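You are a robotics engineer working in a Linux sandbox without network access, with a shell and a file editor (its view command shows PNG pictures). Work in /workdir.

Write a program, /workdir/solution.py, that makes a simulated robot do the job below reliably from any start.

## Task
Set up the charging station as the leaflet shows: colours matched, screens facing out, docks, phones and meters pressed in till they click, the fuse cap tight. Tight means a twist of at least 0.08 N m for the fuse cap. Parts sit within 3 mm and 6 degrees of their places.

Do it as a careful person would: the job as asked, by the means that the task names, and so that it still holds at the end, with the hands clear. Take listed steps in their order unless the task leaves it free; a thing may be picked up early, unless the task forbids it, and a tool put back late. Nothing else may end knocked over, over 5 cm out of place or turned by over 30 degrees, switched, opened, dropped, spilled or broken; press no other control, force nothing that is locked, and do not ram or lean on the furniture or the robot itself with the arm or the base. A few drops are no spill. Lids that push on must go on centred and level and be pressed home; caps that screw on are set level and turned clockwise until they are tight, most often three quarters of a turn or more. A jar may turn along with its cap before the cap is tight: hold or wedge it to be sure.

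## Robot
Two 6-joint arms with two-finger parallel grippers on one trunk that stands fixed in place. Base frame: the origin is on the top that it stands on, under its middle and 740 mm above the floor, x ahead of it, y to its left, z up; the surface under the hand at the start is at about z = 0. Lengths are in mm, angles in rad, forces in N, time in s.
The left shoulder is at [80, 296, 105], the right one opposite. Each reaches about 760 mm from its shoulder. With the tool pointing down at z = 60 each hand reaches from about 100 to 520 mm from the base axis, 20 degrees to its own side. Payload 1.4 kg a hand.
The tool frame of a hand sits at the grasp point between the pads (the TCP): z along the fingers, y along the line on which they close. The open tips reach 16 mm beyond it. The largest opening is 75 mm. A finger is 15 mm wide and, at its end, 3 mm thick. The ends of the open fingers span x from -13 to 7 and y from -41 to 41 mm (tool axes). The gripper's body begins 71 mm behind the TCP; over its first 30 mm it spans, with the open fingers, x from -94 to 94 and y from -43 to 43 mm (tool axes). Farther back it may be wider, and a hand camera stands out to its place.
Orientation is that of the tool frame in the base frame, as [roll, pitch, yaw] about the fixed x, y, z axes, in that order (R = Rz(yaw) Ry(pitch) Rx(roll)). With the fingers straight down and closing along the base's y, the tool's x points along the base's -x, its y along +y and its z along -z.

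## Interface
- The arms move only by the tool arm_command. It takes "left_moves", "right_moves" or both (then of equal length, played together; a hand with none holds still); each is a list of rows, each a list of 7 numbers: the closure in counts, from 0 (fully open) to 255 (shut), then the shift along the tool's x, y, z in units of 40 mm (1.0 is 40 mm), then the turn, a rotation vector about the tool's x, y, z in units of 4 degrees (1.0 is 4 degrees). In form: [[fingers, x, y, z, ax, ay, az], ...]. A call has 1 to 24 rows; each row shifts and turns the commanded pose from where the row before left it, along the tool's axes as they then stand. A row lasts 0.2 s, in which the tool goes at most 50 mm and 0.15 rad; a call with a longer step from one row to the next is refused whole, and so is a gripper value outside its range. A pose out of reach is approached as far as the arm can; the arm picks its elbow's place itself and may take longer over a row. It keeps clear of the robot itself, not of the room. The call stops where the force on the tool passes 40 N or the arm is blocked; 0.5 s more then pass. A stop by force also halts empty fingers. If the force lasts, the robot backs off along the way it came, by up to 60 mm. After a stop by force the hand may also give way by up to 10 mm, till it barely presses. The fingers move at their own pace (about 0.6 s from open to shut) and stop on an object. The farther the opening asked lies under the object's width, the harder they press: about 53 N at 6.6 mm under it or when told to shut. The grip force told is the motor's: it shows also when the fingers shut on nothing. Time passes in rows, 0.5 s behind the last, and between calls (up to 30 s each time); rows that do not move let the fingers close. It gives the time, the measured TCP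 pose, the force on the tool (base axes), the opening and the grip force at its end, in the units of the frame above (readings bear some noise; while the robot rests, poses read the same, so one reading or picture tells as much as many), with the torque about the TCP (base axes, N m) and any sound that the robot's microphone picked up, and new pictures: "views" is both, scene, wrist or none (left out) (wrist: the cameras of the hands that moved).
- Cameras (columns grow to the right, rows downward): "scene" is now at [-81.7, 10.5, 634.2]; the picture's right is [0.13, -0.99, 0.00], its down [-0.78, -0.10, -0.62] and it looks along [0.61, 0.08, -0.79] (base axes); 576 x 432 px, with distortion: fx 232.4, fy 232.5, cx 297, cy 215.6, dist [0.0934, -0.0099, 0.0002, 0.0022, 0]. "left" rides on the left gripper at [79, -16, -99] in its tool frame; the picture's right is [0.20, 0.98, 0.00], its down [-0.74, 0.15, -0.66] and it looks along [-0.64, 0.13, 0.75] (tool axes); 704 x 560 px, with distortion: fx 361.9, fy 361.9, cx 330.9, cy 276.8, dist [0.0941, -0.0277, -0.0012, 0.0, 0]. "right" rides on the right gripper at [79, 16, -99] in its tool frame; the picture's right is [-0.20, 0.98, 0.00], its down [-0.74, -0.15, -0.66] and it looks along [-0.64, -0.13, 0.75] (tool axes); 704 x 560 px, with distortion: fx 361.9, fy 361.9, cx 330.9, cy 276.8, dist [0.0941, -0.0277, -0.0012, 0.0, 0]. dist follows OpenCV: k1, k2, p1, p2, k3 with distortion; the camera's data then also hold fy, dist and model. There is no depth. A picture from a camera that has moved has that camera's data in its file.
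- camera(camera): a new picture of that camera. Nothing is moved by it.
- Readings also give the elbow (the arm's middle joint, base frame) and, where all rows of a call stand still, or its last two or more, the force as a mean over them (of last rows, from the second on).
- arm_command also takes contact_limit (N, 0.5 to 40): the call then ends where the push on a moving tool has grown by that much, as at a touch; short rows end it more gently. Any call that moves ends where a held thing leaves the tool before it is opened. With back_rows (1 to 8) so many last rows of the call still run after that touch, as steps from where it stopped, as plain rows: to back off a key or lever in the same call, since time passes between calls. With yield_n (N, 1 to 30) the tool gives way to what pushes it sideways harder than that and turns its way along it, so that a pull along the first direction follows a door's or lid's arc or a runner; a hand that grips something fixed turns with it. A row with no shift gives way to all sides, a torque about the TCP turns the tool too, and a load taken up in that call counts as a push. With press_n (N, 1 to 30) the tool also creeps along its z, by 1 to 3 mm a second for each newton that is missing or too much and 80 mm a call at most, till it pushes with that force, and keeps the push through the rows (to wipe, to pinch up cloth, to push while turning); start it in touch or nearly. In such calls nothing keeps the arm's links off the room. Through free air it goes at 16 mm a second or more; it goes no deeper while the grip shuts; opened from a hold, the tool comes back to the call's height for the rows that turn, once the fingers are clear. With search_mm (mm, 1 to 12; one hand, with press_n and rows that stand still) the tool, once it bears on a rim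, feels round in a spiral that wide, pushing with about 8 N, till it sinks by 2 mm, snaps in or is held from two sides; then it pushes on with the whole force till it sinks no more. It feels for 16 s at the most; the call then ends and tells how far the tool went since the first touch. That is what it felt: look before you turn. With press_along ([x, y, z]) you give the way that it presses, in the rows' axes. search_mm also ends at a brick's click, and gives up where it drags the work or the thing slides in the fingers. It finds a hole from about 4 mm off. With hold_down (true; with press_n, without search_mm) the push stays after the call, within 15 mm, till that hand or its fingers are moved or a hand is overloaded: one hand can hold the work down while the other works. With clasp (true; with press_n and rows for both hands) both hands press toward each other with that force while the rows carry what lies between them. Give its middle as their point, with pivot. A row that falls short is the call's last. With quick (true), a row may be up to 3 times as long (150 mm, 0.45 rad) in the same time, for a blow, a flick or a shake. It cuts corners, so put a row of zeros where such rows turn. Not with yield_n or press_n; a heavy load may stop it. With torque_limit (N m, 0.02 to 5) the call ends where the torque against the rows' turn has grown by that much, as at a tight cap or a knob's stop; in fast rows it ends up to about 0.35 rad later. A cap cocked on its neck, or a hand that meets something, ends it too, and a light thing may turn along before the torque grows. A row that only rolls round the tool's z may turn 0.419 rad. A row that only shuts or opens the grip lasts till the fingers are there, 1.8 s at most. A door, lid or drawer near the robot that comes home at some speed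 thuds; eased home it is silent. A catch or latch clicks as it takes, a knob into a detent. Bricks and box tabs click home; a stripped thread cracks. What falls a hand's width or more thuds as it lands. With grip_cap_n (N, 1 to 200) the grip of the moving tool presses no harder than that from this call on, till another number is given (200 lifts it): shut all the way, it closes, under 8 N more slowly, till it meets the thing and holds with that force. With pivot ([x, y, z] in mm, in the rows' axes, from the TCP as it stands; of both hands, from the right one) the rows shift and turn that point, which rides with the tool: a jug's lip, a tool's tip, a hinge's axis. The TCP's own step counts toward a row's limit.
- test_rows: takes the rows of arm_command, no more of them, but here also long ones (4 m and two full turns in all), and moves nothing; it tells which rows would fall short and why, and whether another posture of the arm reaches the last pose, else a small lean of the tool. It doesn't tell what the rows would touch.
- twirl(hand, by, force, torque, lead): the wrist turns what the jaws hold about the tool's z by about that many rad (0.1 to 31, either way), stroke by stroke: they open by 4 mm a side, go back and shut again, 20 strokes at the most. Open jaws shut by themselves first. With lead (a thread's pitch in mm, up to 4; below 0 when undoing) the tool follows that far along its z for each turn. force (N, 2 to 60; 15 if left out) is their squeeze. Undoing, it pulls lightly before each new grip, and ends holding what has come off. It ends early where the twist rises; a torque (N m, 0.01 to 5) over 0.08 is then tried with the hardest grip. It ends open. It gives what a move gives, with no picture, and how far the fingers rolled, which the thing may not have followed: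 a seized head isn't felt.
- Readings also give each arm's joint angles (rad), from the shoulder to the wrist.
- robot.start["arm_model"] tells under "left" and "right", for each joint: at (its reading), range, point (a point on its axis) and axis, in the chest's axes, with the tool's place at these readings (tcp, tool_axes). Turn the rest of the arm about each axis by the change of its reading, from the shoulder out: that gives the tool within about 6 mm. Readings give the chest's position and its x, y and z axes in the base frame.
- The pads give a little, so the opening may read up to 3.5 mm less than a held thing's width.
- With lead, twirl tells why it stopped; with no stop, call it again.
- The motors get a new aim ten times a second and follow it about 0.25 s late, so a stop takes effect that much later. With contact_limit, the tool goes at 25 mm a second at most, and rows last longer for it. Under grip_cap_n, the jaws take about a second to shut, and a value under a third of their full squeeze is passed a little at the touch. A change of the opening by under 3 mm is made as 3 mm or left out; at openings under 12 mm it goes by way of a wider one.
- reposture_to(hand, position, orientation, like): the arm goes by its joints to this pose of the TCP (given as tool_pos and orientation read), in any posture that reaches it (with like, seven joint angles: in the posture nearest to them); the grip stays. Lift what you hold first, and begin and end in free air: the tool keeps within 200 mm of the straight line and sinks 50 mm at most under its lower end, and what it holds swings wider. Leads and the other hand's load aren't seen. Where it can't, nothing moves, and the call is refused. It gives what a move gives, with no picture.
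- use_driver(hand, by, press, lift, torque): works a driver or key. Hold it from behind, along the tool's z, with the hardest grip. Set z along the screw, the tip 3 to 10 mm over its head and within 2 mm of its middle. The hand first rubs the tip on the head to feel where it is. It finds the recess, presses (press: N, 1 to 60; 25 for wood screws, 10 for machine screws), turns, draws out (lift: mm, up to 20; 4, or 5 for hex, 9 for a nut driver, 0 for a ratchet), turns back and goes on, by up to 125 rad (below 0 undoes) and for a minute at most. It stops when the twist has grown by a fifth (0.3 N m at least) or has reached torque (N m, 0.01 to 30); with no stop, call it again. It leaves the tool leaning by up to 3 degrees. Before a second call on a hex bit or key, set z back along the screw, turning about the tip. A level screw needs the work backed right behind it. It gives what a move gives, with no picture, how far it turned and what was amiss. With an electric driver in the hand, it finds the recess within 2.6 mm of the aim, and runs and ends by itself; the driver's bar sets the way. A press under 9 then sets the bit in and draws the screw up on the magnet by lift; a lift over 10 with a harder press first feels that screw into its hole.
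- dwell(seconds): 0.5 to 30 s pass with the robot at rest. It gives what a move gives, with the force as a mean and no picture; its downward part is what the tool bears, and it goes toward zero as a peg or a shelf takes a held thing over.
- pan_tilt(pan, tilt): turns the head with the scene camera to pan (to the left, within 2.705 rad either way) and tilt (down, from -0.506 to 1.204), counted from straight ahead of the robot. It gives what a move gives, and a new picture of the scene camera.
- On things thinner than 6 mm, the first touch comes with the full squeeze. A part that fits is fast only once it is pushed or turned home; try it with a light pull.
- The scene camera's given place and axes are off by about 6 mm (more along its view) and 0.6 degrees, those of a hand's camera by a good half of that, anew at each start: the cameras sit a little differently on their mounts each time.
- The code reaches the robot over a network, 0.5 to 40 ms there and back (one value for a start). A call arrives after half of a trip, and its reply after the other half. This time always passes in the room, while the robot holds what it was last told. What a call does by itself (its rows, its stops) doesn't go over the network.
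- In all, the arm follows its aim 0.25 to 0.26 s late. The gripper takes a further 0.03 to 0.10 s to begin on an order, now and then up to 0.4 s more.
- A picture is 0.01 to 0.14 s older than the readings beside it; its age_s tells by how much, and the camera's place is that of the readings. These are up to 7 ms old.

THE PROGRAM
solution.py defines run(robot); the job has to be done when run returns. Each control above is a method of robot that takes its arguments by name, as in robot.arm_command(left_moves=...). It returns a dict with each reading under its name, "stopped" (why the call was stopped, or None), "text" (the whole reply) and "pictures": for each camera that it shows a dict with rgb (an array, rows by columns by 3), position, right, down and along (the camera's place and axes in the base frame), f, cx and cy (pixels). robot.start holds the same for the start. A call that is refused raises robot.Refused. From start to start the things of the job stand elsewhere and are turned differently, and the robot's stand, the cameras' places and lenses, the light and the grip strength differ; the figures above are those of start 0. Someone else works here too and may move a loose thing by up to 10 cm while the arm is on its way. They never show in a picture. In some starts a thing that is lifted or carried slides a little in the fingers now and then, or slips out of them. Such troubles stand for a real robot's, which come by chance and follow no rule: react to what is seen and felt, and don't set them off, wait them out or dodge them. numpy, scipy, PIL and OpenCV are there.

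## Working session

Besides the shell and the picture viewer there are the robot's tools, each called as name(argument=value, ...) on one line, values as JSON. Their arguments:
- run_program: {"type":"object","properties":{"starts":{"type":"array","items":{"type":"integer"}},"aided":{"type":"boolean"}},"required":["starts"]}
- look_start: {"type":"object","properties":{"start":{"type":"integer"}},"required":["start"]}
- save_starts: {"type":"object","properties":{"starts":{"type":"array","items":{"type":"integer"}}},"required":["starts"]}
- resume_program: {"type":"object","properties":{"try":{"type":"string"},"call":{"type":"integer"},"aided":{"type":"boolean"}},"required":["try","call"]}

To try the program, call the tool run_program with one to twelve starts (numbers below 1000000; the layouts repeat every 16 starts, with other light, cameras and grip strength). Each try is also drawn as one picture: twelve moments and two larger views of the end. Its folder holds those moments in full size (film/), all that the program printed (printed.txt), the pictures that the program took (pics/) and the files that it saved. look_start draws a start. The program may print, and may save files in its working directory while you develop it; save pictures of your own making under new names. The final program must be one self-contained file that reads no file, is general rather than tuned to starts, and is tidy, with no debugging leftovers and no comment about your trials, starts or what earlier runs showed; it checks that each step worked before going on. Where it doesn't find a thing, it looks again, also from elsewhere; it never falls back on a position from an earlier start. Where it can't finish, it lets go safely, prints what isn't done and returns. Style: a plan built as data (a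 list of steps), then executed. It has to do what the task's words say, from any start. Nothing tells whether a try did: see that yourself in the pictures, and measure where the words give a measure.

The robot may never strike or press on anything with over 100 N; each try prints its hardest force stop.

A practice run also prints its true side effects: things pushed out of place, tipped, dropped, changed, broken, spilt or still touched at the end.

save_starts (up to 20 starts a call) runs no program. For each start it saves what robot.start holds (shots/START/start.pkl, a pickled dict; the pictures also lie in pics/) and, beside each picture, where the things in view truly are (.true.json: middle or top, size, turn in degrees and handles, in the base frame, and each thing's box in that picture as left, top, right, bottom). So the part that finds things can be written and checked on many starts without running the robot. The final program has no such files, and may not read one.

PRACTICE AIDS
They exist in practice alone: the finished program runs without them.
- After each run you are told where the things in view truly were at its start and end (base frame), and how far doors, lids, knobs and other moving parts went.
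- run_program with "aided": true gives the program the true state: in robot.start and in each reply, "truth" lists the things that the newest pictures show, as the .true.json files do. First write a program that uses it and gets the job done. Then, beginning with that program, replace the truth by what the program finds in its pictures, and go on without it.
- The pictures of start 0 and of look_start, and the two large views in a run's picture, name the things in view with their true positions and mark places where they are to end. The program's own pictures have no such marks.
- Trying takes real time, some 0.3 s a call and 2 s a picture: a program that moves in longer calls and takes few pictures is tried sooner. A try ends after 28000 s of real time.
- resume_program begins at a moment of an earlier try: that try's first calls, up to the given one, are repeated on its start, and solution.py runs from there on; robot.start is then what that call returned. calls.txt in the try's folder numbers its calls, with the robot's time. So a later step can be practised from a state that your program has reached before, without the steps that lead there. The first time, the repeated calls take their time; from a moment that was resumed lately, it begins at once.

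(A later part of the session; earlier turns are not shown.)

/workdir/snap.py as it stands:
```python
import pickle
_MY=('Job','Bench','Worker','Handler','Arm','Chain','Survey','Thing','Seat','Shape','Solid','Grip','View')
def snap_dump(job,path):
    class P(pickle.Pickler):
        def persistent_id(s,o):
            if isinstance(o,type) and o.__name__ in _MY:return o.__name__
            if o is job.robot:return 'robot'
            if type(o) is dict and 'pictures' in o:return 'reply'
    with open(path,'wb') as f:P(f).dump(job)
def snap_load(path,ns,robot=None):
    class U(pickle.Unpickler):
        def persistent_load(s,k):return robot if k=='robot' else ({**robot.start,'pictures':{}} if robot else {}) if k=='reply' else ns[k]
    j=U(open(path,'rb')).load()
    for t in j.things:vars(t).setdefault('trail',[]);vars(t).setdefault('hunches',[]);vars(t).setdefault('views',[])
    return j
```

```bash
cd /workdir; cat exp.py; cat /tmp/ev.py; python /tmp/ev.py 039 176 181 | cut -c1-190 | head -90
```

```text
class Dropper:
    def __init__(s,r,n):
        s.r=r;s.start=r.start;s.Refused=r.Refused;s.rng=np.random.default_rng(n);s.job=None;s.seen=[]
        s.when={k:int(s.rng.integers(0,4)) for k in ('rest','phone','meter')}
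        if n%3==0:s.when['fuse']=0
    def __getattr__(s,name): return getattr(s.r,name)
    def arm_command(s,**k):
        side='left' if 'left_moves' in k else 'right';rows=k[side+'_moves']
        arm=s.job and s.job.arms[side=='right'];p=arm and arm.held
        if not(p and p.kind in s.when) or np.abs(np.array(rows)[:,1:4]).sum()*40<90:return s.r.arm_command(**k)
        if p not in s.seen:s.seen.append(p)
        if sum(q.kind==p.kind for q in s.seen)<=s.when[p.kind]:return s.r.arm_command(**k)
        del s.when[p.kind]
        count=int(s.rng.integers(0,max(len(rows)-2,1)))
        cut=[list(r) for r in rows[:count+2]]
        for r in cut[count:]:r[0]=255*(1-min(arm.width+7,75)/75)
        s.r.arm_command(**{side+'_moves':cut[:24],'views':'none'})
        rep=s.r.arm_command(**{side+'_moves':[[255,0,0,0,0,0,0]],'views':'none'})
        return {**rep,'stopped':'left'}
def experiment(robot,n):
    robot=Dropper(robot,n)
    job=Job(robot);robot.job=job
    global print
    print=lambda *a,**k:_print(*a,**k) if k else say('TROUBLE',*a)
    job.attempt(Step("surveying the bench", job.survey_bench, ()))
    undone=[st.what for stage in job.plan() for st in job.work_through(stage)]
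    print=_print;_print('undone',undone)
wrap_method(Bench,'see_stray',lambda j,r,v,p:say('STRAY',p.name,r,apply(p.T,p.middle),p.T[2,:3],p.seat.depth,[(t['centre'],t.get('tilt')) for t in DEV['last'].get('truth') or [] if p.name.split()[-1] in t['name'] and t.get('tilt',0)>8]))
import sys,re,glob
for d in sorted(glob.glob('/workdir/runs/%s_start*'%sys.argv[1])):
    if len(sys.argv)>2 and d[-3:] not in sys.argv[2:]:continue
    try:L=open(d+'/log.txt').read().splitlines()
    except OSError:continue
    print('==',d[-3:]);on=None;cnt=0;last=None
    for l in L:
        m=re.match(r'\s*[\d.]+ (#\d+) +(.*)',l)
        if not m:continue
        x=re.sub(r'np.float64|array|\s(?=\s)|\.\d+','',m[2])
        if x.startswith('LOST'):on=x[5:x.index('[')].strip();cnt=0
        if on and on.split()[-1] in x and x.startswith(('LOST','STRAY','ROUTE','TROUBLE')) and 'slipped' not in x:
            if x.startswith('STRAY') and 'False' in x:x='F'
            if x.startswith('STRAY'):x=m[2][6+len(on):].replace('  ',' ')
            if x.startswith('TROUBLE'):x=x.split(': ')[-1]
            if x.startswith('ROUTE'):x='R'+x[6+len(on):]
            cnt+=x!='F'
            if cnt<11 and not(x==last!='F'):print(('\n'+m[1]+' '+x[:150]) if x!='F' else ' F',end='')
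            last=x
    print()
== 176

#152 LOST back rest [ 396 -224 82 ] F
#156  True [ 506.26 -144.75  53.44] [-0.7 -0.01 0.71] 0.0 [([313.0, -207.0, 4.0], 90)]
#156 R [ 535 -143 23] -179 [('left', 't16 z68 w50', ([468, 151 ]))] F
#160 the back rest has moved
#160 no grip was found for the back rest
#160 R [ 405 -305 7] -4 [('right', 't44 z54 w50', ([469, 70]))]
#186 R [ 449 -308 7] -6 [('right', 't32 z68 w50', ([467 , -6]))]
#209 R [ 493 -312 7] -5 [('right', 't28 z68 w50', ([465, -85]))]
#232 no grip was found for the back rest
#232 no back rest got into its seat
#1200 LOST meter [390 -8 52] F
#1210  True [352.97 -13.3  21.33] [-0.81 0.15 0.56] 10.0 [([341.0, -2.0, 23.0], 52)]
#1210 R [328 -6 3] 3 [('right', 't55 z31 w24', ([393, -87]))]
#1256 R [392 -87 27] -2 [('right', 't36 z48 w24', ([395, -9]))]
#1282 R [277 30 10] -5 [('right', 't32 z48 w24', ([393, -87]))]
== 181

#223 LOST back rest [483 -59 57] F
#227  True [ 512.46 -120.48  25.88] [ 0.87 -0.1  0.47] 5.0 [([516.0, -117.0, 24.0], 62)]
#227 R [ 548 -129 5] -1 [('right', 't45 z42 w50', ([ 330, -330])), ('right', 't55 z42 w50', ([457, -75]))]
#234 TROUBLE the way to the seat of the back rest is blocked; trying another way F
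#244  True [ 514.86 -120.75  24.41] [-0.88 0.08 0.48] 5.0 [([517.0, -119.0, 23.0], 62)]
#244 R [ 551 -128 4] 179 [('right', 't45 z42 w50', ([328, 62 ])), ('left', 't60 z42 w50', ([458, 2]))]
#252 TROUBLE the way to the seat of the back rest is blocked; trying another way F
#263  True [ 516.03 -120.08  24.1 ] [-0.88 0.07 0.47] 10.0 [([519.0, -118.0, 23.0], 62)]
#263 R [ 552 -126 4] 180 [('right', 't45 z42 w50', ([ 378, -297])), ('right', 't55 z42 w50', ([457, -75]))]
#270 TROUBLE the way to the seat of the back rest is blocked; trying another way F
#621 LOST yellow phone [439 82 90] F
#625  True [409.47 118.32 97.86] [-0. -0. 1.] 5.0 []
#625 R [409 118 35] -2 [('left', 't32 z100 w58', ([449, 80]))]
#726 LOST meter [ 356 -105 55 ] F F F F F F F
#767  True [ 338.1 -123.94  44.15] [-0.65 -0.43 -0.63] 15.0 [([355.0, -130.0, 14.0], 90)]
#767 no grip was found for the meter
#767 no meter got into its seat
#767 no grip was found for the meter
#767 no meter got into its seat
```

```bash
cd /workdir; cat src/60_route.py; sed -n 95,218p src/70_worker.py
```

```text
# ---------------------------------------------------------------- choosing grips

# For each kind of part: the points where it is pinched, the best tilt of the hand, and its width
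# across y and across x where it may be gripped that way.
HANDLING = {
    "fuse": ([(0, 0, 30)], 25, 6.3, None), "cap": ([(0, 0, 17)], 20, 22, None),
    "rest": ([(0, 0, 68), (0, 0, 54), (0, 0, 42)], 24, 50, None), "dock": ([(-3, 0, 25), (5, 0, 24)], 32, 40, 28),
    "phone": ([(0, 0, 88), (0, 0, 100), (0, 0, 74)], 24, 58, None), "meter": ([(0, 0, 48)], 32, 24, None),
}
ROUND, LOOSE = ("fuse", "cap"), ("dock", "cap")
REGRIP, UNSEEN, TUMBLE = 2.0, 0.6, 66
BULGES = np.array([(87, 0, -108, 26), (-95, 0, -58, 2), (-89, 0, -68, 9)])


class Grip:
    """A way for one arm to hold a part: T is the tool's pose in the part's frame."""

    def __init__(self, arm, T, width, cost, play=11):
        self.arm, self.T, self.width, self.cost = arm, T, width, cost
        self.opening = min(width + play, WIDEST)


def grips_for(part, arm):
    points, best, wide, deep = HANDLING[part.kind]
    headings = range(0, 360, 15) if part.kind in ROUND else range(0, 360, 90 if deep else 180)
    grips = []
    for heading, tilt, (k, point) in itertools.product(headings, range(0, 70, 4), enumerate(points)):
        T = pose(point, tool_axes(heading, tilt)) @ pose(-PINCH)
        width = deep if deep and heading % 180 else wide
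        cost = ((tilt - best) / 25) ** 2 + (0.8 if deep else 0.1) * k + 0.3 * (width != wide)
        grips.append(Grip(arm, T, width, cost))
    return grips


def side_grips(part, arm, up, ahead, leans, offset, play=11):
    """Grips on a part that lies with its axis up on top. They lean toward its axis ahead, offset from its middle."""
    axis = np.cross(ahead, up)
    grips = []
    for lean, across in itertools.product(leans, (axis, -axis)):
        along = -rot(axis, -np.radians(lean)) @ up
        T = pose(part.middle + offset, np.c_[np.cross(across, along), across, along]) @ pose(-PINCH)
        cost = ((lean - np.mean(leans)) / 40) ** 2 + norm(offset) / 10
        grips.append(Grip(arm, T, np.ptp(part.corners @ axis), cost, play))
    return grips


def tumbling_grips(part, arm, up, ahead):
    return side_grips(part, arm, up, ahead, range(-15, 48, 3), 5 * up + 4 * ahead)


def narrow_grips(part, arm, up):
    """Grips of all sorts, hardly opened, to get a part out of a tight spot."""
    return [grip for ahead in np.eye(3)[abs(up) < 0.5] for high, aside in itertools.product((5, 11), (-8, 0, 8))
            for grip in side_grips(part, arm, up, ahead, range(-40, 41, 8), high * up + aside * ahead, 7)]


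def lying_grips(part, arm, up):
    """Grips with the very fingertips, on a long part that lies flat."""
    half, length = np.ptp(part.corners @ up) / 2, np.ptp(part.corners[:, 2])
    return [grip for high, aside in itertools.product({3, max(13.5 - half, 3), 16 - half}, (0, 0.2 * length))
            for grip in side_grips(part, arm, up, Z, range(-60, 61, 5), high * up + aside * Z)]


def has_fallen(part):
    return part.T is not None and lean_of(part.T) > np.pi / 4


def lies_flat(part):
    """Whether a part has fallen that cannot stand by itself."""
    return part.kind not in LOOSE and has_fallen(part)


def foot_in_sight(grip):
    """Whether the hand's camera sees the foot of a part that is held this way, and what lies just under it."""
    Q = apply(inv(grip.arm.mount) @ inv(grip.T), (0, 0, -8))
    return -Q[1] / Q[2] < 0.68


class Router:
    """Finds the grips, and places for a change of grip, by which a part gets from where it is into a seat."""

    def __init__(self, part, grips, goals, rooms, setbacks):
        self.part, self.grips, self.goals, self.rooms, self.setbacks = part, grips, goals, rooms, setbacks
        self.poses = np.array([grip.T for grip in grips])
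        self.owned = {arm: np.array([grip.arm is arm for grip in grips]) for arm in rooms}

    def reach_costs(self, T, seat):
        """For each grip on the part at T: a cost that grows near the ends of reach and near poses that failed."""
        cost, placed = np.full(len(self.grips), np.inf), T @ self.poses
        lowest = (placed[:, 2, :3] @ BULGES[:, :3].T + placed[:, 2, 3:] - BULGES[:, 3]).min(1)
        for arm, own in self.owned.items():
            these = own & (lowest > MAT + 4)
            if not these.any():
                continue
            tools, raised = placed[these], placed[these]
            raised[:, 2, 3] += seat.depth + 15
            q, margin = arm.solve(np.r_[tools, raised])
            crook, margin = np.reshape([arm.chain.crook(q), margin], (2, 2, -1)).min(1)
            least = 0.04 if seat.base or seat is self.part.seat else 0.08
            strain = np.exp(-margin.clip(0) / 0.12) + 2 * np.exp((STRAIGHT + 0.05 - crook) / 0.1)
            cost[these] = np.where(margin > least, strain, np.inf)
            for failed in self.setbacks[arm]:
                off = tools - failed
                apart = norm(off[:, :3, 3]) / 40 + norm(off[:, :3, :3].reshape(-1, 9)) / 0.7
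                cost[these] += 3 * np.exp(-apart ** 2)
        return cost

    def crowding(self, T, seat, usable):
        """For each usable grip on the part at T: a cost for what is near the hand, blinds it or limits its push."""
        cost = np.full(len(self.grips), np.inf)
        for arm, opening in {(grip.arm, grip.opening) for grip in self.grips}:
            these = usable & np.array([grip.arm is arm and grip.opening == opening for grip in self.grips])
            if these.any():
                room, tools = self.rooms[arm], T @ self.poses[these]
                q = arm.solve(tools)[0]
                clear = room.clearance(q, opening, without=[self.part])
                sight = np.c_[np.linspace(arm.mount[:3, 3], 16 * Z, 13)[2:-2], np.zeros(9)]
                blind = room.distance(tools, sight, [self.part], 1.0) < 0
                weak = room.push_lacking(q, T[:3, 3], opening - 11) if seat.clicks else 0
                cost[these] = np.where(clear > 1.0, 1.5 * np.exp(-clear / 4) + 1.5 * blind + 0.12 * weak, np.inf)
        if seat.base and seat is not self.part.seat:
            cost += [(seat.base.kind == "rack") + (0 if foot_in_sight(grip) else 2.5) for grip in self.grips]
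        return cost

    def open_to(self, T, seat, grip):
        """Whether the hand gets to and from the part at T, both empty and loaded."""
        room = self.rooms[grip.arm].with_thing(self.part, T)
        depth = max(seat.depth, MAT - apply(T, self.part.corners)[:, 2].min())
        return bool(room.way_out(T @ grip.T, grip.opening)
                    and room.way_out(T @ grip.T, grip.width, (self.part, inv(grip.T)), depth + 5))

    def route(self, stages, hops):
        """The cost and the legs (grip, seat) of the cheapest way into one of the goal seats."""
        seats = [self.part.seat, *self.goals, *stages]
        poses = [self.part.T] + [seat.T for seat in seats[1:]]
        costs = np.array([self.reach_costs(T, seat) + UNSEEN for T, seat in zip(poses, seats)])
        own = np.array([grip.cost for grip in self.grips])
        looked, opened = set(), set()
        for _ in range(900):
            cost, legs = self.cheapest(costs, own, len(self.goals), hops)
            if not np.isfinite(cost):
                break
            visits = [(at, g) for g, *ends in legs for at in ends]
            fresh = [at for at, _ in visits if at not in looked]
            if fresh:
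                at = fresh[0]
                costs[at] += self.crowding(poses[at], seats[at], np.isfinite(costs[at])) - UNSEEN
                looked.add(at)
                continue
            for at, g in visits:
                if (at, g) not in opened and not self.open_to(poses[at], seats[at], self.grips[g]):
                    costs[at, g] = np.inf
                    break
                opened.add((at, g))
            else:
                return cost + REGRIP * (hops - 1), [(self.grips[g], seats[end]) for g, _, end in legs]
        return np.inf, []

    @staticmethod
    def cheapest(costs, own, goals, hops):
        """The cost and the legs (grip, from, to) of the cheapest way from place 0 to one of the places 1 to goals."""
        so_far, history = np.r_[0, np.full(len(costs) - 1, np.inf)], []
        for _ in range(hops):
            picks = so_far[:, None] + costs + own
            puts = picks.min(0) + costs
            history.append((picks.argmin(0), puts.argmin(1)))
            so_far = puts.min(1)
            at, best = 1 + so_far[1:1 + goals].argmin(), so_far[1:1 + goals].min()
            so_far[:1 + goals] = np.inf
        legs = []
        for origins, grips in history[::-1]:
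            legs.insert(0, (grips[at], origins[grips[at]], at))
            at = legs[0][1]
        return best, legs
                    continue
                behind = self.station.T @ pose((145, -15, -36))
                self.survey.put(self.leaflet, behind, spread((4, 45, 1), (0.3, 1, 1)), self.station)
                self.see(view, self.leaflet)
            self.see(view, self.station)
            for rack in self.racks.values():
                if rack.T is None:
                    self.spot_rack(view, rack)
            if self.racks["phone"].T is not None:
                self.sort_phones(view)
            for part in (*self.docks.values(), self.cap):
                for spot in self.blobs(view, part)[:1] if part.T is None else []:
                    self.suspect(part, spot)
            if all(thing.T is not None for thing in self.things):
                break
        if self.station.T is None:
            raise Trouble("the station was not found")

    def calibrate(self, arm):
        """Lets a hand look at the station until its errors are known."""
        good = 0
        for view in self.views_of(apply(self.station.T, (0, 40 if arm.side == "left" else -70, 0)), 170, 5, [arm]):
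            good += view.is_set or self.spot_station(view)
            self.glance(view)
            if good == 2:
                return
        raise Trouble(f"the {arm.side} hand did not find the station")

    def glance(self, view):
        """Learns from the racks and loose parts that happen to show."""
        for thing in self.things[2:]:
            on_bench = thing.T is not None and not (thing.seat and thing.seat.base)
            if on_bench and thing not in self.unsure and view.shows(thing):
                self.see(view, thing)

    def in_doubt(self, part):
        return part.T is None or part in self.unsure or self.survey.sway(part, self.station) > 3.5

    def make_sure(self, parts):
        """Looks at those of the parts whose places are in doubt, and at such loose things as may be in the way."""
        for part in filter(self.in_doubt, parts):
            self.find(part)
        for other in (*self.docks.values(), self.cap):
            if other.T is not None and other not in self.missing and self.in_doubt(other):
                if any(norm((other.T - part.T)[:3, 3]) < 70 for part in parts):
                    any(self.recognise(view, other) for view in self.views_of(other, 95, 2))

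    def find(self, part):
        """Looks at a part from near by, and searches for it if it is not there."""
        for _ in itertools.chain([part] * (part.T is not None), self.search(part)):
            distance = 95 if part.kind in LOOSE or part.seat.base else 150
            if any(self.recognise(view, part) for view in self.views_of(part, distance, 3)):
                return
        raise Trouble(f"the {part.name} was not found", part)

    def recognise(self, view, part):
        """Whether a view shows a part, where it is believed to be or not far from there."""
        base = part.seat.base
        if base and base.kind == "rack":
            found = (self.see_in_rack(view, part) or self.see_askew(view, part)
                     or self.spot_rack(view, base) and self.see_in_rack(view, part))
        elif part not in self.unsure and self.see(view, part):
            found = True
        elif base:
            found = self.see_askew(view, part)
        elif part.kind not in LOOSE:
            found = self.see_stray(view, part)
        else:
            away = lambda spot: norm((spot - part.T[:3, 3])[:2])
            near = sorted([spot for spot in self.blobs(view, part) if away(spot) < 140][:2], key=away)
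            found = any(self.identify(view, part, spot) for spot in near)
            if near and not found:
                self.suspect(part, near[0])
        if found:
            self.unsure.discard(part)
        return found

    def see_askew(self, view, part):
        """Looks for a part that may lean in its seat. A meter can lean a long way."""
        saved = self.survey.save()
        for lean in (3, 16) if part.kind == "meter" else (3,):
            self.survey.put(part, part.T, spread(3, (lean, 1.5 + lean / 2, 3)), part.seat.base)
            if self.see(view, part):
                return True
            self.survey.restore(saved)
        return False

    def see_in_rack(self, view, part):
        rack = part.seat.base
        if self.see(view, rack) and rack in self.unsure and self.sort_phones(view):
            self.unsure.discard(rack)
        for other in self.parts_in(rack):
            if other is not part:
                self.see(view, other)
        return self.see(view, part)

    def overviews(self):
        """Views of the whole bench: from the head, then from the hands."""
        for view in self.head_views():
            self.see(view, self.station)
            yield view
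        for spot in PATROL:
            yield from self.views_of(apply(self.station.T, spot), 150, 1)

    def search(self, part):
        """Yields whenever a part has a new likely place: in its rack, fallen from its seat, anywhere on the bench."""
        base, tried = part.seat and part.seat.base, []
        if base and base.kind == "rack":
            finds = (view for view in self.overviews()
                     if (self.spot_rack(view, base) or not view.arm) and part.T is not None)
            yield from itertools.islice(finds, 4)
        if part.T is None and base:
            return
        if base:
            self.suspect(part, np.r_[part.T[:2, 3], BENCH_TOP])
            yield part
        for view in self.overviews():
            spots = (self.blobs(view, part)[:2] if part.kind in LOOSE else
                     [np.r_[apply(fit.T, part.middle)[:2], BENCH_TOP] for fit in self.stray_fits([view], part)])
            for spot in spots:
                if all(norm(spot - other) > 30 for other in tried):
                    tried.append(spot)
                    self.suspect(part, spot)
                    yield part
```

```bash
cd /workdir; cat /tmp/st.py; cat /tmp/rt.py; cat devtail.py
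```

```text
import sys,pickle,time,collections
sys.path.insert(0,'/workdir')
exec(open('/workdir/solution.py').read())
DEV['log']=open('/dev/null','w');DEV['img']=False
cases=pickle.load(open('/tmp/cases.pkl','rb'));G=collections.defaultdict(list)
for c in cases:G[c['d'],c['name']].append(c)
ims=[]
for (d,name),cs in G.items():
    if not any(name.endswith(a.split(":")[0]) and d[-3:] in a.split(":")[-1] or name.endswith(a) for a in sys.argv[1:]):continue
    views=[]
    for c in cs:
        j=snap_load('%s/snap/%d.pkl'%(d,c['n']),globals());arm=j.arms[c['side']=='right']
        v=j.survey.view(c['pic'],arm);views.append(v)
    part=[t for t in j.things if t.name==name and (t.seat is None or t.kind in('cap',) or t in j.unsure)][-1]
    t0=time.time()
    tr=[t for c in cs for t in c['truth'] or [] if name.split()[-1] in t['name']]
    spot=cs[0]["place"][:3,3];j.suspect(part,spot)
    r=j.stray_fits(views,part,spot);r=(0,r) if r else None
    if r is None:_print(d[-3:],name,'none %.0fs'%(time.time()-t0));fits=[]
    else:
        score,fits=r;T=fits[-1].T;m=apply(T,part.middle);t=min(tr,key=lambda t:norm(t['centre']-m)) if tr else None
        _print(d[-3:],name,'%.2f'%score,['%.2f/%d'%(f.support,f.count) for f in fits],m.round(),'up',T[2,:3].round(1),t and (t['centre'],t.get('tilt')),'%.0fs'%(time.time()-t0))
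    for k,v in enumerate(views):
        im=show(v,[f for f in fits if f.view is v],flip=True);im=cv2.resize(im,(422,336),interpolation=cv2.INTER_AREA);cv2.putText(im,d[-3:],(5,25),0,.8,(0,0,255),2);ims.append(im)
while len(ims)%6:ims.append(ims[0]*0)
cv2.imwrite('/workdir/v/a.png',np.vstack([np.hstack(ims[i:i+6]) for i in range(0,len(ims),6)]))
import sys,pickle,time,glob,re
sys.path.insert(0,'/workdir')
exec(open('/workdir/solution.py').read())
DEV['log']=open('/dev/null','w');DEV['img']=False
def lying_grips(part, arm, up):
    half, length = np.ptp(part.corners @ up) / 2, np.ptp(part.corners[:, 2])
    return [grip for high, aside in itertools.product({3, max(13.5 - half, 3), 16 - half}, (0, 0.2))
            for grip in side_grips(part, arm, up, Z, range(-60, 61, 5), high * up + aside * length * Z)]
good={'phone':(168,171),'rest':(166,170),'meter':(164,),'fuse':(170,173)} if os.environ.get('DBG') else {'phone':(165,166,167,168,171,172),'rest':(165,166,167,168,170),'meter':(164,166,167,168,170,171,172,173),'fuse':(170,173)}
def stage_snap(s,kind):
    d=[x for x in sorted(glob.glob('runs/03[67]_start*')) if int(x.split('start')[1])%16==s%16 and os.path.exists(x+'/log.txt')][-1]
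    ns=[int(re.search(r'#(\d+)',l)[1]) for l in open(d+'/log.txt') if 'STEP' in l and l.strip().endswith(kind)]
    return snap_load('%s/snap/%d.pkl'%(d,ns[min(1,len(ns)-1)]),globals())
for kind in sys.argv[1:]:
  for s in good[kind]:
    d='runs/038_start%d'%s;n,i,T=pickle.load(open(d+'/stray_%s.pkl'%kind,'rb'))
    j0=snap_load('%s/snap/%d.pkl'%(d,n),globals());j=stage_snap(s,kind);T=j.station.T@inv(j0.station.T)@T
    part=min([p for p in j.things if p.kind==kind and not at_home(p)],key=lambda p:p.T[0,3])
    T=shifted(T,max(0,MAT-apply(T,part.corners)[:,2].min())*Z)
    if kind=='fuse':
        up=inv(T)[:3,:3]@Z;T=T@pose(R=rot(Z,np.arctan2(up[1],up[0])))
    if s==171 and kind=='phone':T=T@pose(R=rot(Z,np.pi))
    j.put(part,T,level_doubt(1,1));part.seat.depth=0
    rooms={arm:j.room(arm) for arm in j.arms};t0=time.time()
    out=[]
    for face in sorted(FACES[1:3] if kind!='meter' else FACES[1:5],key=lambda f:-f[2]@T[2,:3])[:1]:
        grips=[g for a in j.arms for g in lying_grips(part,a,face[2])]
        seats=j.free_seats(part)+([j.seats['phone',b].loosely() for b in BAYS if not j.occupant(j.seats['phone',b])] if kind=='phone' else [j.seats['fuse']] if kind=='fuse' else [])
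        goals=[q.turned(np.radians(t)) for q in seats for t in (range(0,360,30) if kind=='fuse' else (0,180))]
        R=Router(part,grips,goals,rooms,j.setbacks)
        for hops in (1,2):
            c,legs=R.route(j.on_bench(part,face,range(0,360,45)) if hops>1 else (),hops)
            out.append('%.1f '%c+' '.join('%s tilt%.0f pinch%s w%.0f ->%s %s yaw %.0f'%(g.arm.side[0],np.degrees(np.arccos(-g.T[2,2]))*np.sign(-g.T[2,0]),apply(g.T,PINCH).round(),g.width,q.base and q.base.kind,q.T[:2,3].round(),np.degrees(yaw_of(q.T))) for g,q in legs))
            if legs:break
    def n(T,seat):
        c0=R.reach_costs(T,seat);c1=R.crowding(T,seat,np.isfinite(c0));return np.isfinite(c0).sum(),np.isfinite(c1).sum(),np.isfinite(c1)
    ok=np.any([n(q.T,q)[2] for q in goals],0)
    _print(s,kind,'up',T[2,:3].round(1),len(grips),'%d %d'%n(part.T,part.seat)[:2],'goal grips',ok.sum(),' | '.join(out),'%.0fs'%(time.time()-t0))
    if os.environ.get('DBG') and not legs:
        pick=n(part.T,part.seat)[2];rows=[]
        st=j.on_bench(part,face,range(0,360,45))
        for q in st:
            m=n(q.T,q)[2];rows.append(((m&pick).sum(),(m&ok).sum(),np.degrees(yaw_of(q.T@pose(R=face.T))).round()))
        rows=np.array(rows);_print(len(st),'both',((rows[:,0]>0)&(rows[:,1]>0)).sum(),{int(y):((rows[rows[:,2]==y,0]>0).sum().item(),(rows[rows[:,2]==y,1]>0).sum().item()) for y in set(rows[:,2])})
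        tl=lambda m:sorted({(g.arm.side[0],int(round(np.degrees(np.arccos(-g.T[2,2]))*np.sign(-g.T[2,0])))) for g,k in zip(grips,m) if k})
        _print(' pick',tl(pick));_print(' goal',tl(ok))
        C=collections.Counter()
        def ot(T,seat,grip):
            room=R.rooms[grip.arm].with_thing(part,T);depth=max(seat.depth,MAT-apply(T,part.corners)[:,2].min())
            a,b=bool(room.way_out(T@grip.T,grip.opening)),bool(room.way_out(T@grip.T,grip.width,(part,inv(grip.T)),depth+5))
            C['start' if seat is part.seat else seat.base.kind if seat.base else 'bench',a,b]+=1;return a and b
        R.open_to=ot;R.route(st,2);_print(C)
        g=grips[np.flatnonzero(pick)[len(np.flatnonzero(pick))//2]];room=R.rooms[g.arm].with_thing(part,part.T)
        q,m=g.arm.solve([shifted(part.T@g.T,h*Z) for h in range(0,100,8)])
        _print('m',m,'\n hand',room.clearance(q,g.width,without=[part]),'\n load',room.clearance(q,g.width,(part,inv(g.T))))
        P=apply(part.T,part.balls[:,:3]);_print([(t and t.name,round(depth_in(P,a,h).min(),1)) for t,a,h in room.blocks if depth_in(P,a,h).min()<8])

# ---- dev only
import pickle,os,sys,time,traceback
np.set_printoptions(precision=2,suppress=True,linewidth=200)
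_src=open('/workdir/dev.py').read();exec(_src[_src.index('def show'):_src.index('from mont')])
DEV=dict(clock=0,n=0,job=None,log=None,pic=0,last=None,img=True)
def say(*a):
    print('%6.1f #%d'%(DEV['clock'],DEV['n']),*a,file=DEV['log'],flush=True)
class Tap:
    def __init__(s,r):
        s.r=r;s.start=r.start;s.Refused=r.Refused;s.f=open('tape.pkl','wb') if not isinstance(r,Replay) else None
        if s.f:pickle.dump(r.start,s.f)
    def __getattr__(s,name):
        def call(**k):
            rep=getattr(s.r,name)(**k);DEV['n']+=1;DEV['clock']=rep.get('clock',DEV['clock']);DEV['last']=rep
            if s.f:
                r2=dict(rep);r2['pictures']={c:{**p,'rgb':cv2.imencode('.png',np.asarray(p['rgb']),[16,1])[1]} for c,p in (rep.get('pictures') or {}).items()};pickle.dump((name,k,r2),s.f);s.f.flush()
            extra=[l for l in rep.get('text','').splitlines() if not l.startswith(('left','right','clock','chest','head','stops so far'))]
            if (extra or rep.get('stopped')) and name!='camera':say('   TEXT',name,rep.get('stopped'),extra)
            return rep
        return call
class Replay:
    class Refused(Exception):pass
    def __init__(s,d):s.f=open(d+'/tape.pkl','rb');s.start=pickle.load(s.f)
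    def __getattr__(s,name):
        def call(**k):
            n,k0,rep=pickle.load(s.f);assert n==name,(n,name)
            for p in rep['pictures'].values():p['rgb']=cv2.imdecode(p['rgb'],1)
            return rep
        return call
exec(open('/workdir/snap.py').read())
def snapshot(j):
    if DEV['img']:os.makedirs('snap',exist_ok=True);snap_dump(j,'snap/%d.pkl'%DEV['n'])
def resume(d,n,live):
    j=snap_load('/workdir/runs/%s/snap/%d.pkl'%(d,n),globals(),live);say('RESUMED')
    for a in j.arms:a.read(a.reply)
    return j
_print=print
def print(*a,**k):
    if 'file' in k:return _print(*a,**k)
    say('TROUBLE',*a)
    if os.path.exists('/workdir/exp.py') and 'slipped' in str(a):return
    if a not in DEV.setdefault('said',[]):DEV['said'].append(a);_print(*a,**k)
def before(cls,name,fn):
    old=getattr(cls,name)
    def new(self,*a,**k):fn(self,*a,**k);return old(self,*a,**k)
    setattr(cls,name,new)
before(Job,'attempt',lambda j,st:(say('STEP',st.what),snapshot(j)))
before(Job,'recover',lambda j:snapshot(j))
before(Handler,'route',lambda j,*a:snapshot(j))
before(Handler,'place',lambda j,*a:snapshot(j))
def _lost(j,part,place):
    say('LOST',part.name,place[:3,3]);os.path.exists('/workdir/exp.py') or _print('LOST',part.name,place[:3,3].round(),'#%d'%DEV['n'])

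before(Job,'lost',_lost)
def wrap_method(cls,name,after):
    old=getattr(cls,name)
    def new(self,*a,**k):
        r=old(self,*a,**k);after(self,r,*a,**k);return r
    setattr(cls,name,new)
FITS=[]
Arm.force=property(lambda a:np.array(a.reply[a.side+'_contact_force']))
_E=Edges.__init__
def _ei(s,*a,**k):_E(s,*a,**k);DEV['edges']=s
Edges.__init__=_ei
def _acc(b,r,v,t,f):
    FITS.append((v,f))
    if f.count>=6:say('   fit',t.name,'ok' if r else 'NO',f.count,'%.2f'%f.support,gap(f.guess,f.T)*np.repeat([1,57.3],3))
wrap_method(Bench,'accept',_acc)
_F=Fit.__init__
def _fi(s,*a,**k):_F(s,*a,**k);s.edges=DEV['edges'];DEV['fits']=DEV.get('fits',[])[-1:]+[s]
Fit.__init__=_fi
def _held(b,r,v):
    f=DEV['fits'][-1] if DEV['fits'][-1].shape is not DEV['fits'][-2].shape or DEV['fits'][-1].view is not DEV['fits'][-2].view or DEV['fits'][-1].support>max(.7,DEV['fits'][-2].support+.08) else DEV['fits'][-2];FITS.append((v,f));say('   held',len(v.blinds)>1,f.count,'%.2f'%f.support,gap(f.guess,f.T)*np.repeat([1,57.3],3))
wrap_method(Bench,'see_held',_held)
def flush_pics():
    if FITS and DEV['img']:
        v=FITS[0][0];os.makedirs('dbg',exist_ok=True);cv2.imwrite('dbg/%04d.jpg'%v.n,show(v,[f for _,f in FITS],flip=v.arm is not None),[1,92])
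    FITS.clear()
_V=Survey.view
def _view(s,p,arm=None):
    flush_pics();v=_V(s,p,arm);v.n=DEV['n'];return v
Survey.view=_view
wrap_method(Handler,'look_at',lambda j,r,a,s:say('  miss',r*np.repeat([1,57.3],3),'depth',s.depth,'F',a.force))
def _rt(j,r,ps,s,*a):p=r[0];say('ROUTE',p.name,p.T[:3,3],'%.0f'%np.degrees(yaw_of(p.T)),[(g.arm.side,'t%.0f z%.0f w%.0f'%(np.degrees(np.arccos(-g.T[2,2])),apply(g.T,PINCH)[2],g.width),s.T[:2,3]) for g,s in r[1]])
wrap_method(Handler,'route',_rt)
def _fol(a,r,path,pace=1,**k):
    want=np.reshape(path,(-1,6))[-1];T=a.chain.forward(want)[0][0];pt=a.in_hand[:3,3] if a.held else PINCH
    say('    move',a.side[0],pace,'err',apply(a.tool,pt)-apply(T,pt),'dq',((a.angles-want)*1000).round(),'lag',((a.aim-a.q)*1000).round(),r or '')
wrap_method(Arm,'follow',_fol)
wrap_method(Arm,'press',lambda a,r,g,f,**k:say('    wiggle' if len(f)>11 else '    press',-f[:,2].min(),apply(a.tool,a.foot)-apply(a.chain.forward(g)[0][0],a.foot),'F',a.force,r or ''))
wrap_method(Arm,'sight',lambda a,r,p:say('      sight',(r*1000)[[1,3,4]].round(),apply(a.tool,a.foot)-p))
wrap_method(Arm,'lower',lambda a,r,p,b,**k:say('    lower',apply(a.tool,a.foot)-p,'F',a.force))
wrap_method(Arm,'set_fingers',lambda a,r,o,**k:say('    fingers',o,a.opening,a.reply[a.side+'_grip_force']))
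wrap_method(Job,'stroke',lambda j,r,a,*x:say('STROKE',r,a.reply[a.side+'_moment']))
_run=run
def run(robot):
    DEV['log']=open('log.txt','w');t0=time.process_time();robot=Tap(robot)
    try:
        if os.path.exists('/workdir/exp.py'):
            open('exp.py','w').write(open('/workdir/exp.py').read());exec(open('/workdir/exp.py').read(),globals());experiment(robot,int(os.getcwd().split('start')[-1]))
        else:_run(robot)
    except Exception:
        say(traceback.format_exc());print(traceback.format_exc()[-400:])
    flush_pics();print('clock %.0f calls %d cpu %.0f'%(DEV['clock'],DEV['n'],time.process_time()-t0))
```

```bash
cd /workdir; cat src/65_bench.py
```

```text
# ---------------------------------------------------------------- keeping track of the bench

SLOT_PLAY = {"phone": spread((0.8, 0.8, 0.3), (0.7, 2, 1)), "rest": spread((0.8, 0.8, 0.3), (0.7, 2.5, 1)),
             "meter": spread((1.2, 1.2, 0.5), (5, 5, 4)), "fuse": spread((0.6, 0.6, 0.3), (3, 3, 0.1))}
SNUG = spread((0.25, 0.25, 0.6), (0.4, 0.8, 0.5))
GRIP_PLAY, GRIP_CREEP = spread((1.2, 0.7, 1.2), (1.2, 2, 1.5)), spread((0.3, 0.15, 0.3), (0.2, 0.5, 0.25))
GRIP_SINK, GRIP_SLIDE = spread((2, 0.7, 4), (1.2, 2, 1.5)), spread((4, 1, 4), (2, 8, 3))
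SLIDES = (0, 8, 16, 24, 32)
# How many edge points a fit needs, and which share of them has to be found.
ENOUGH = {"station": [(45, 0.8)], "rack": [(18, 0.8)], "leaflet": [(60, 0.5)], "rest": [(20, 0.65), (70, 0.55)]}


def level_doubt(mm, yaw, lean=0.7):
    """The doubt of something that stands about level on the bench."""
    return spread((mm, mm, 0.7 + lean / 2), (lean, lean, yaw))


class Bench:
    """The things of the job and their seats, found and followed in pictures."""

    def __init__(self, robot):
        self.robot, self.arms = robot, [Arm(robot, side) for side in ("left", "right")]
        self.station, self.leaflet = Thing("station", "station", STATION), Thing("leaflet", "leaflet", LEAFLET)
        self.racks = {kind: Thing(kind + " rack", "rack", rack_shape(kind)) for kind in RACKS}
        self.fuse, self.cap = Thing("fuse", "fuse", FUSE), Thing("fuse cap", "cap", CAP)
        self.rests = [Thing("back rest", "rest", REST) for _ in BAYS]
        self.meters = [Thing("meter", "meter", METER) for _ in BAYS]
        self.docks = {bay: Thing(bay + " dock", "dock", dock_shape(bay)) for bay in BAYS}
        self.phones = {bay: Thing(bay + " phone", "phone", phone_shape(bay)) for bay in BAYS}
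        stock = {"phone": self.phones.values(), "rest": self.rests, "meter": [*self.meters, self.fuse]}
        self.things = [self.station, self.leaflet, *self.racks.values(), self.cap, *self.docks.values(),
                       *itertools.chain(*stock.values())]
        self.slots = {}
        for kind, parts in stock.items():
            (_, _, top), feet = RACKS[kind]
            for part, foot in zip(parts, feet):
                part.seat = Seat(self.racks[kind], pose(foot), top - foot[2], SLOT_PLAY[part.kind])
                self.slots.setdefault(part.kind, []).append(part.seat)
        self.seats = {
            "fuse": Seat(self.station, pose((*HOLDER, -4)), 13.5, spread(0.3, (1.5, 1.5, 0.1)), home=True, drop=8.4),
            "cap": Seat(self.station, pose((*HOLDER, 6.5)), 13.5, spread((0.3, 0.3, 2), (1, 1, 0.1)),
                        home=True, mouth=3.5)}
        for bay, y in BAYS.items():
            for kind, depth in (("rest", 20), ("dock", 8.5), ("meter", 10)):
                self.seats[kind, bay] = Seat(self.station, pose((HOLES[kind][0], y, -depth)), depth, SNUG,
                                             home=True, clicks=kind != "rest")
            self.seats["phone", bay] = Seat(self.docks[bay], pose((10, 0, 20.1)), 6.4, SNUG, home=True, clicks=True)
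        self.survey, self.unsure, self.missing = Survey(self.arms, self.things), {self.racks["phone"]}, set()
        self.setbacks = {arm: [] for arm in self.arms}

    def other(self, arm):
        return self.arms[arm is self.arms[0]]

    def room(self, arm, other_parked=True):
        other = self.other(arm)
        other_hand = other.chain.forward(other.parked if other_parked else other.angles)[0][0]
        return Room(arm, other_hand, self.things, self.survey)

    def parts_in(self, base):
        return [part for part in self.things if part.seat and part.seat.base is base]

    def occupant(self, seat):
        return next((part for part in self.things if seat.same(part.seat)), None)

    def put(self, thing, T, cov):
        """Notes that a thing lies on the bench at T, with all that is in it. cov goes by the bench's axes."""
        A = carry_over(pose(R=T[:3, :3]))
        self.survey.put(thing, T, A @ cov @ A.T)
        for part in self.parts_in(thing):
            self.seat(part, part.seat)
        if thing.kind in HANDLING:
            sunk = STATION_TOP - apply(T, thing.corners)[:, 2].min()
            thing.seat = Seat(None, T, sunk if 0 < sunk < 15 else 0.0)

    def suspect(self, part, spot):
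        """Notes that a loose part lies near a spot, in a way that is not known."""
        self.put(part, flat_pose(*spot), level_doubt(8, 0.1, 1.5))
        self.unsure.add(part)

    def seat(self, part, seat):
        part.seat = seat
        self.survey.put(part, shifted(seat.T, -seat.drop * Z), seat.play, seat.base)

    def others(self, thing):
        return [(other.shape, other.T, min(1.5 + self.survey.sway(other, thing) / 2, 6)) for other in self.things
                if other is not thing and other.T is not None]

    def see(self, view, thing):
        """Looks for a thing where it is believed to be, and learns from it if it is there."""
        if thing.T is None:
            return False
        doubt = self.survey.doubt(view, thing)
        fit = Fit(view, thing.shape, thing.T, 2 * doubt + 4 * thing.roughness, self.others(thing))
        if np.trace(doubt[:3, :3]) > 30 and fit.support > 0.5:
            fit = Fit(view, thing.shape, fit.T, 0.2 * doubt + 4 * thing.roughness, self.others(thing))
        return self.accept(view, thing, fit)

    def track(self, view, base):
        """Looks at a dock or a rack, or else at what stands in it. A rack is light and may have been dragged along."""
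        for things in ([base], self.parts_in(base)):
            if sum(self.see(view, thing) for thing in things):
                return
            if base.kind == "rack":
                saved = self.survey.save()
                self.put(base, base.T, level_doubt(5, 2))
                if sum(self.see(view, thing) for thing in things):
                    return
                self.survey.restore(saved)

    def accept(self, view, thing, fit):
        good = any(fit.count >= count and fit.support >= support
                   for count, support in ENOUGH.get(thing.kind, [(20, 0.65)]))
        if good:
            self.survey.learn(view, thing, fit)
        return good

    def head_view(self, pan=0.12, tilt=1.0):
        return self.survey.view(self.robot.pan_tilt(pan=pan, tilt=tilt)["pictures"]["scene"])

    def hand_view(self, arm):
        """A view from the hand (its last move may have taken one), set right by the station or what stands in it.

        A sliver of the station comes second, because its edges look like those of the mat.
        """
        if arm.side not in (arm.reply.get("pictures") or {}):
            arm.reply = {**arm.reply, "pictures": self.robot.camera(camera=arm.side)["pictures"]}
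        view = self.survey.view(arm.reply["pictures"][arm.side], arm)
        if arm.held:
            self.see_held(view)
        standing = [part for part in self.things if at_home(part) and part.kind in ("phone", "rest", "meter")]
        sliver = Edges(view, STATION, self.station.T, self.others(self.station), 2.5).count < 110
        landmarks = (standing, [self.station]) if sliver else ([self.station], standing)
        view.is_set = any(sum(self.see(view, thing) for thing in things) for things in landmarks)
        return view

    def see_held(self, view):
        """Measures how the part sits in the hand. What was known of that is kept, unless the part has plainly slid."""
        arm, shape = view.arm, view.arm.held.shape
        tool, back = view.T @ inv(arm.mount), carry_over(inv(pose(PINCH)) @ arm.in_hand)
        snug, sunk, loose, creep = (back @ play @ back.T for play in (GRIP_PLAY, GRIP_SINK, GRIP_SLIDE, GRIP_CREEP))
        arm.hold_doubt = snug if arm.hold_doubt is None else arm.hold_doubt + creep
        held, view.blinds = view.blinds[1:], view.blinds[:1]
        others = [(thing.shape, thing.T, 1.0) for thing in self.things if thing.T is not None]
        fit = first = Fit(view, shape, tool @ arm.in_hand, snug, others)
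        in_full_view = first.count > 0.6 * Edges(view, shape, first.T, (), 2.5).count
        down = unit(tool[:3, 1] * tool[2, 1] - Z)
        for slide in SLIDES if first.support < 0.8 else ():
            rival = Fit(view, shape, shifted(first.guess, slide * down), loose if in_full_view else sunk, others)
            if rival.support > max(first.support + 0.08, fit.support) and rival.found > 1.1 * first.found + 3:
                fit = rival
            if fit.support > 0.66:
                break
        if fit.count < 15 or fit.support < (0.64 if fit.count < 200 else 0.55):
            view.blinds += held
            return
        if norm(gap(first.guess, fit.guess)) > 1:
            arm.in_hand, arm.hold_doubt = inv(tool) @ fit.guess, loose
        soften = np.linalg.inv(np.eye(6) + fit.info @ arm.held.roughness)
        pull = soften @ (fit.info + fit.prior) @ gap(fit.guess, fit.T)
        steady, slid = (np.linalg.inv(soften @ fit.info + prior)
                        for prior in (np.linalg.inv(arm.hold_doubt), fit.prior))
        arm.hold_doubt = slid if pull @ (slid - steady) @ pull > 14 else steady
        arm.in_hand = arm.in_hand @ step(arm.hold_doubt @ pull)
        self.survey.locate(view)

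    def mount_camera(self, arm):
        """Finds where the camera sits on the hand, from the fingers in its picture."""
        view = View(arm.reply["pictures"][arm.side], arm.gains)
        view.T, view.blinds = arm.nominal_mount, [(PALM, np.eye(4), 0)]
        A = carry_over(inv(view.T))
        fit = Fit(view, finger_shape(round(arm.opening)), np.eye(4), A @ spread((2, 2, 4), 0.3) @ A.T)
        if fit.support > arm.mount_support:
            arm.mount, arm.mount_support = inv(fit.T) @ arm.nominal_mount, fit.support

    def spot_station(self, view):
        """Finds the station in a view that may be far off, first by its coloured labels."""
        known = self.station.T is not None
        matches = (shake_sketch(view, station_sketch(), self.station.T, self.survey.doubt(view, self.station)) if known
                   else spot_sketch(view, station_sketch(), STATION_TOP, (-8, 0, 8)))
        for T in matches[:3]:
            if not known:
                self.survey.put(self.station, T, spread((40, 40, 0.3), (0.1, 0.1, 5)))
            doubt = self.survey.doubt(view, self.station) + known * spread(4, 2)
            for shape, share in ((LABELS, 0.4), (STATION, 0.15), (STATION, 0.05), (STATION, 0.02)):
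                fit = Fit(view, shape, T, doubt * share, self.others(self.station))
                T = fit.T
            if self.accept(view, self.station, fit):
                return True
        if not known:
            self.station.T = None
        return False

    def spot_rack(self, view, rack):
        """Finds a rack afresh. A match from the head that its edges do not confirm is kept for a closer look."""
        kind, saved = rack.name.split()[0], self.survey.save()
        feet = [part.seat.offset[:3, 3] for part in self.parts_in(rack) if part.kind == kind]
        around = None if rack.T is None else rack.T[:3, 3]
        matches = spot_sketch(view, rack_sketch(kind, feet), MAT, range(-40, 41, 10), around)
        for T in matches:
            self.put(rack, T, level_doubt(12, 4))
            if self.see(view, rack):
                return True
        self.survey.restore(saved)
        if matches and not view.arm:
            self.put(rack, matches[0], level_doubt(12, 4))
        return False

    def blobs(self, view, part):
        """Spots on the bench, then on the station, where a view shows what may be the part, the likeliest first."""
        known = [(apply(thing.T, solid.points), 9) for thing in self.things[2:]
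                 if thing.T is not None and thing is not part and thing.kind not in ("dock", "rest")
                 for solid in thing.shape.solids]
        known.append((apply(self.leaflet.T, [(x, y, z) for x, z in ((14, 23), (160, 258)) for y in (-213, 213)]), 0))
        station = [(apply(self.station.T, solid.points), 4) for solid in STATION.solids]
        look, size = ("dark", 23) if part.kind == "cap" else (part.name.split()[0], 38)
        spots = [spot - 13 * Z for spot in spot_blobs(view, look, size, BENCH_TOP + 13, known + station)
                 if -600 < spot[1] - self.station.T[1, 3] < 500]
        if part.kind == "dock":
            known.append((apply(self.station.T, label(look).points), 3))
            spots += [spot - 13 * Z for spot in spot_blobs(view, look, size, STATION_TOP + 13, known)
                      if depth_in(apply(inv(self.station.T), spot), *self.station.blocks[0]) < 25]
        return spots

    def identify(self, view, part, spot):
        """Fits a loose part to a blob: lying flat on any of its faces or in a hole or, failing that, propped up."""
        self.suspect(part, spot)
        if part.kind == "cap":
            fit = Fit(view, part.shape, part.T, self.survey.doubt(view, part), self.others(part))
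            return fit.support > 0.75 and fit.seen > 0.4 and self.accept(view, part, fit)
        for lean in (3, 16):
            fit = self.best_way(view, part, spot, self.survey.doubt(view, part) + level_doubt(0, 14, lean))
            if fit:
                face = face_of(fit.T)
                ground = np.r_[apply(fit.T, part.middle)[:2], spot[2]]
                level = resting(part, face, ground, yaw_of(fit.T[:3, :3] @ face.T))
                flat = lean < 5 and abs(level - fit.T)[2, 3] < 4
                self.put(part, level if flat else fit.T, level_doubt(7, 5, lean))
                return self.accept(view, part, fit)
        return False

    def best_way(self, view, part, spot, doubt):
        """The fit of the way that a part lies at a spot, if one way is best: clearly, or in view after view."""
        others, bay = self.others(part), part.name.split()[0]
        alike = [(Shape([label(bay)]), self.station.T, 1.5), (self.phones[bay].shape, self.phones[bay].T, 1.5)]
        patch = Patch(view, spot, 42, bay, others, [thing for thing in alike if thing[1] is not None])

        def rated(T, share):
            A = carry_over(inv(part.T) @ T)
            fit = Fit(view, part.shape, T, share * A @ doubt @ A.T, others)
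            return patch.misfit(part.shape, fit.T) + 0.2 * (1 - fit.support), fit

        ways = [rated(resting(part, face, spot, yaw), 1) for face in FACES for yaw in np.radians(range(0, 360, 30))]
        holes = [self.seats["dock", other].loosely().T for other in BAYS]
        ways += [rated(T, 0.02) for T in holes if norm(T[:3, 3] - spot) < 35]
        ways.sort(key=lambda way: way[0])
        ways = sorted(ways + [rated(fit.T, 0.3) for _, fit in ways[:10]], key=lambda way: way[0])
        misfit, best = ways[0]
        if misfit > 0.22 or best.support < 0.72 or best.seen < 0.15:
            return None
        rival = min(other for other, fit in ways if norm(gap(best.T, fit.T)[3:]) > 0.5)
        backing = sum(norm(gap(best.T, T) / np.repeat([10, 0.3], 3)) < 1 for T in part.hunches)
        part.hunches.append(best.T)
        return best if misfit < rival - 0.035 or backing >= 3 else None

    def stray_guesses(self, view, part, spot=None):
        """How the patches of a view, or those near a spot, may be the body of a part: (mm off, pose of its middle)."""
        bay, body = part.name.split()[0], part.shape.solids[0]
        alike = [self.docks[bay]] if bay in BAYS else [self.leaflet, self.fuse, *self.rests, *self.meters]
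        known = [(apply(thing.T, thing.corners), 0) for thing in alike if thing.T is not None and thing is not part]
        known += [(apply(self.station.T, label(bay).points), 0)] if bay in BAYS else []
        return [guess for outline in spot_outlines(view, bay, 2 * body.radius, known)
                if spot is None or norm((view.on_level(outline, 20).mean(0) - spot)[:2]) < 160
                for guess in outline_poses(view, body.points - body.middle, outline)]

    def stray_fits(self, views, part, spot=None):
        """The fits, view by view, of the pose that best explains a part that has fallen anyhow."""
        body, others, tried, found = part.shape.solids[0], self.others(part), [], [(0, [])]
        shape = part.shape + METER_PLUG if part.kind == "meter" else part.shape
        guesses = [(*guess, view) for view in views for guess in self.stray_guesses(view, part, spot)]
        for _, T, first in sorted(guesses, key=lambda guess: guess[0]):
            P = apply(T, body.points - body.middle)
            if len(tried) == 10 or any(norm(P[:, None] - Q).min(1).max() < 4 + body.radius / 8 for Q in tried):
                continue
            tried.append(P)
            for flip in (np.eye(3), *rot(np.eye(3), np.pi)):
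                fits = fit_in_turn(sorted(views, key=lambda view: view is not first), shape, T @ pose(R=flip), others)
                score = sum(1.6 * fit.found - 0.6 * fit.count for fit in fits) * (1 + 0.1 * fits[0].T[2, 2])
                if -8 < apply(fits[0].T, part.corners)[:, 2].min() < STATION_TOP + 8:
                    found.append((score, [fit for fit in fits if fit.support > 0.66 and fit.seen > 0.3]))
        return max(found, key=lambda way: way[0])[1]

    def see_stray(self, view, part):
        """Looks for a part that has fallen anyhow. It is found once two of the latest views agree on its pose."""
        part.views = part.views[-2:] + [view]
        fits = self.stray_fits(part.views, part, part.T[:3, 3])
        if fits:
            T = fits[-1].T
            if part.kind in ROUND:
                T = T @ pose(R=rot(Z, np.arctan2(T[2, 1], T[2, 0])))
            self.put(part, shifted(T, max(BENCH_TOP - apply(T, part.corners)[:, 2].min(), 0) * Z), spread(2, 2))
            lifted = np.array([shifted(part.T, height * Z) for height in range(0, 45, 5)])
            part.seat.depth = 5.0 * (self.room(view.arm).distance(lifted, part.balls, [part]) > 1).argmax()
        if len(fits) > 1:
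            part.views = []
        return len(fits) > 1

    def sort_phones(self, view):
        """Tells by their colours which phone stands in which slot of the rack. Says whether the view left no doubt."""
        bays = [bay for bay, phone in self.phones.items() if phone in self.parts_in(self.racks["phone"])]
        seats, each = [self.phones[bay].seat for bay in bays], range(len(bays))
        rim = [(x, y, z) for x, z in ((0, 124), (-5, 122)) for y in range(-20, 21, 4)]
        pixels = [view.project(apply(seat.T, rim))[None] for seat in seats]
        shares = np.array([[view.sample(uv, colour_maps(view)[bay]).mean() for uv in pixels] for bay in bays])
        scores = shares + 0.04 * np.eye(len(bays))
        order = max(itertools.permutations(each), key=lambda slots: scores[each, slots].sum())
        for bay, slot in zip(bays, order):
            self.seat(self.phones[bay], seats[slot])
        return shares[each, order].min() > 0.25
```

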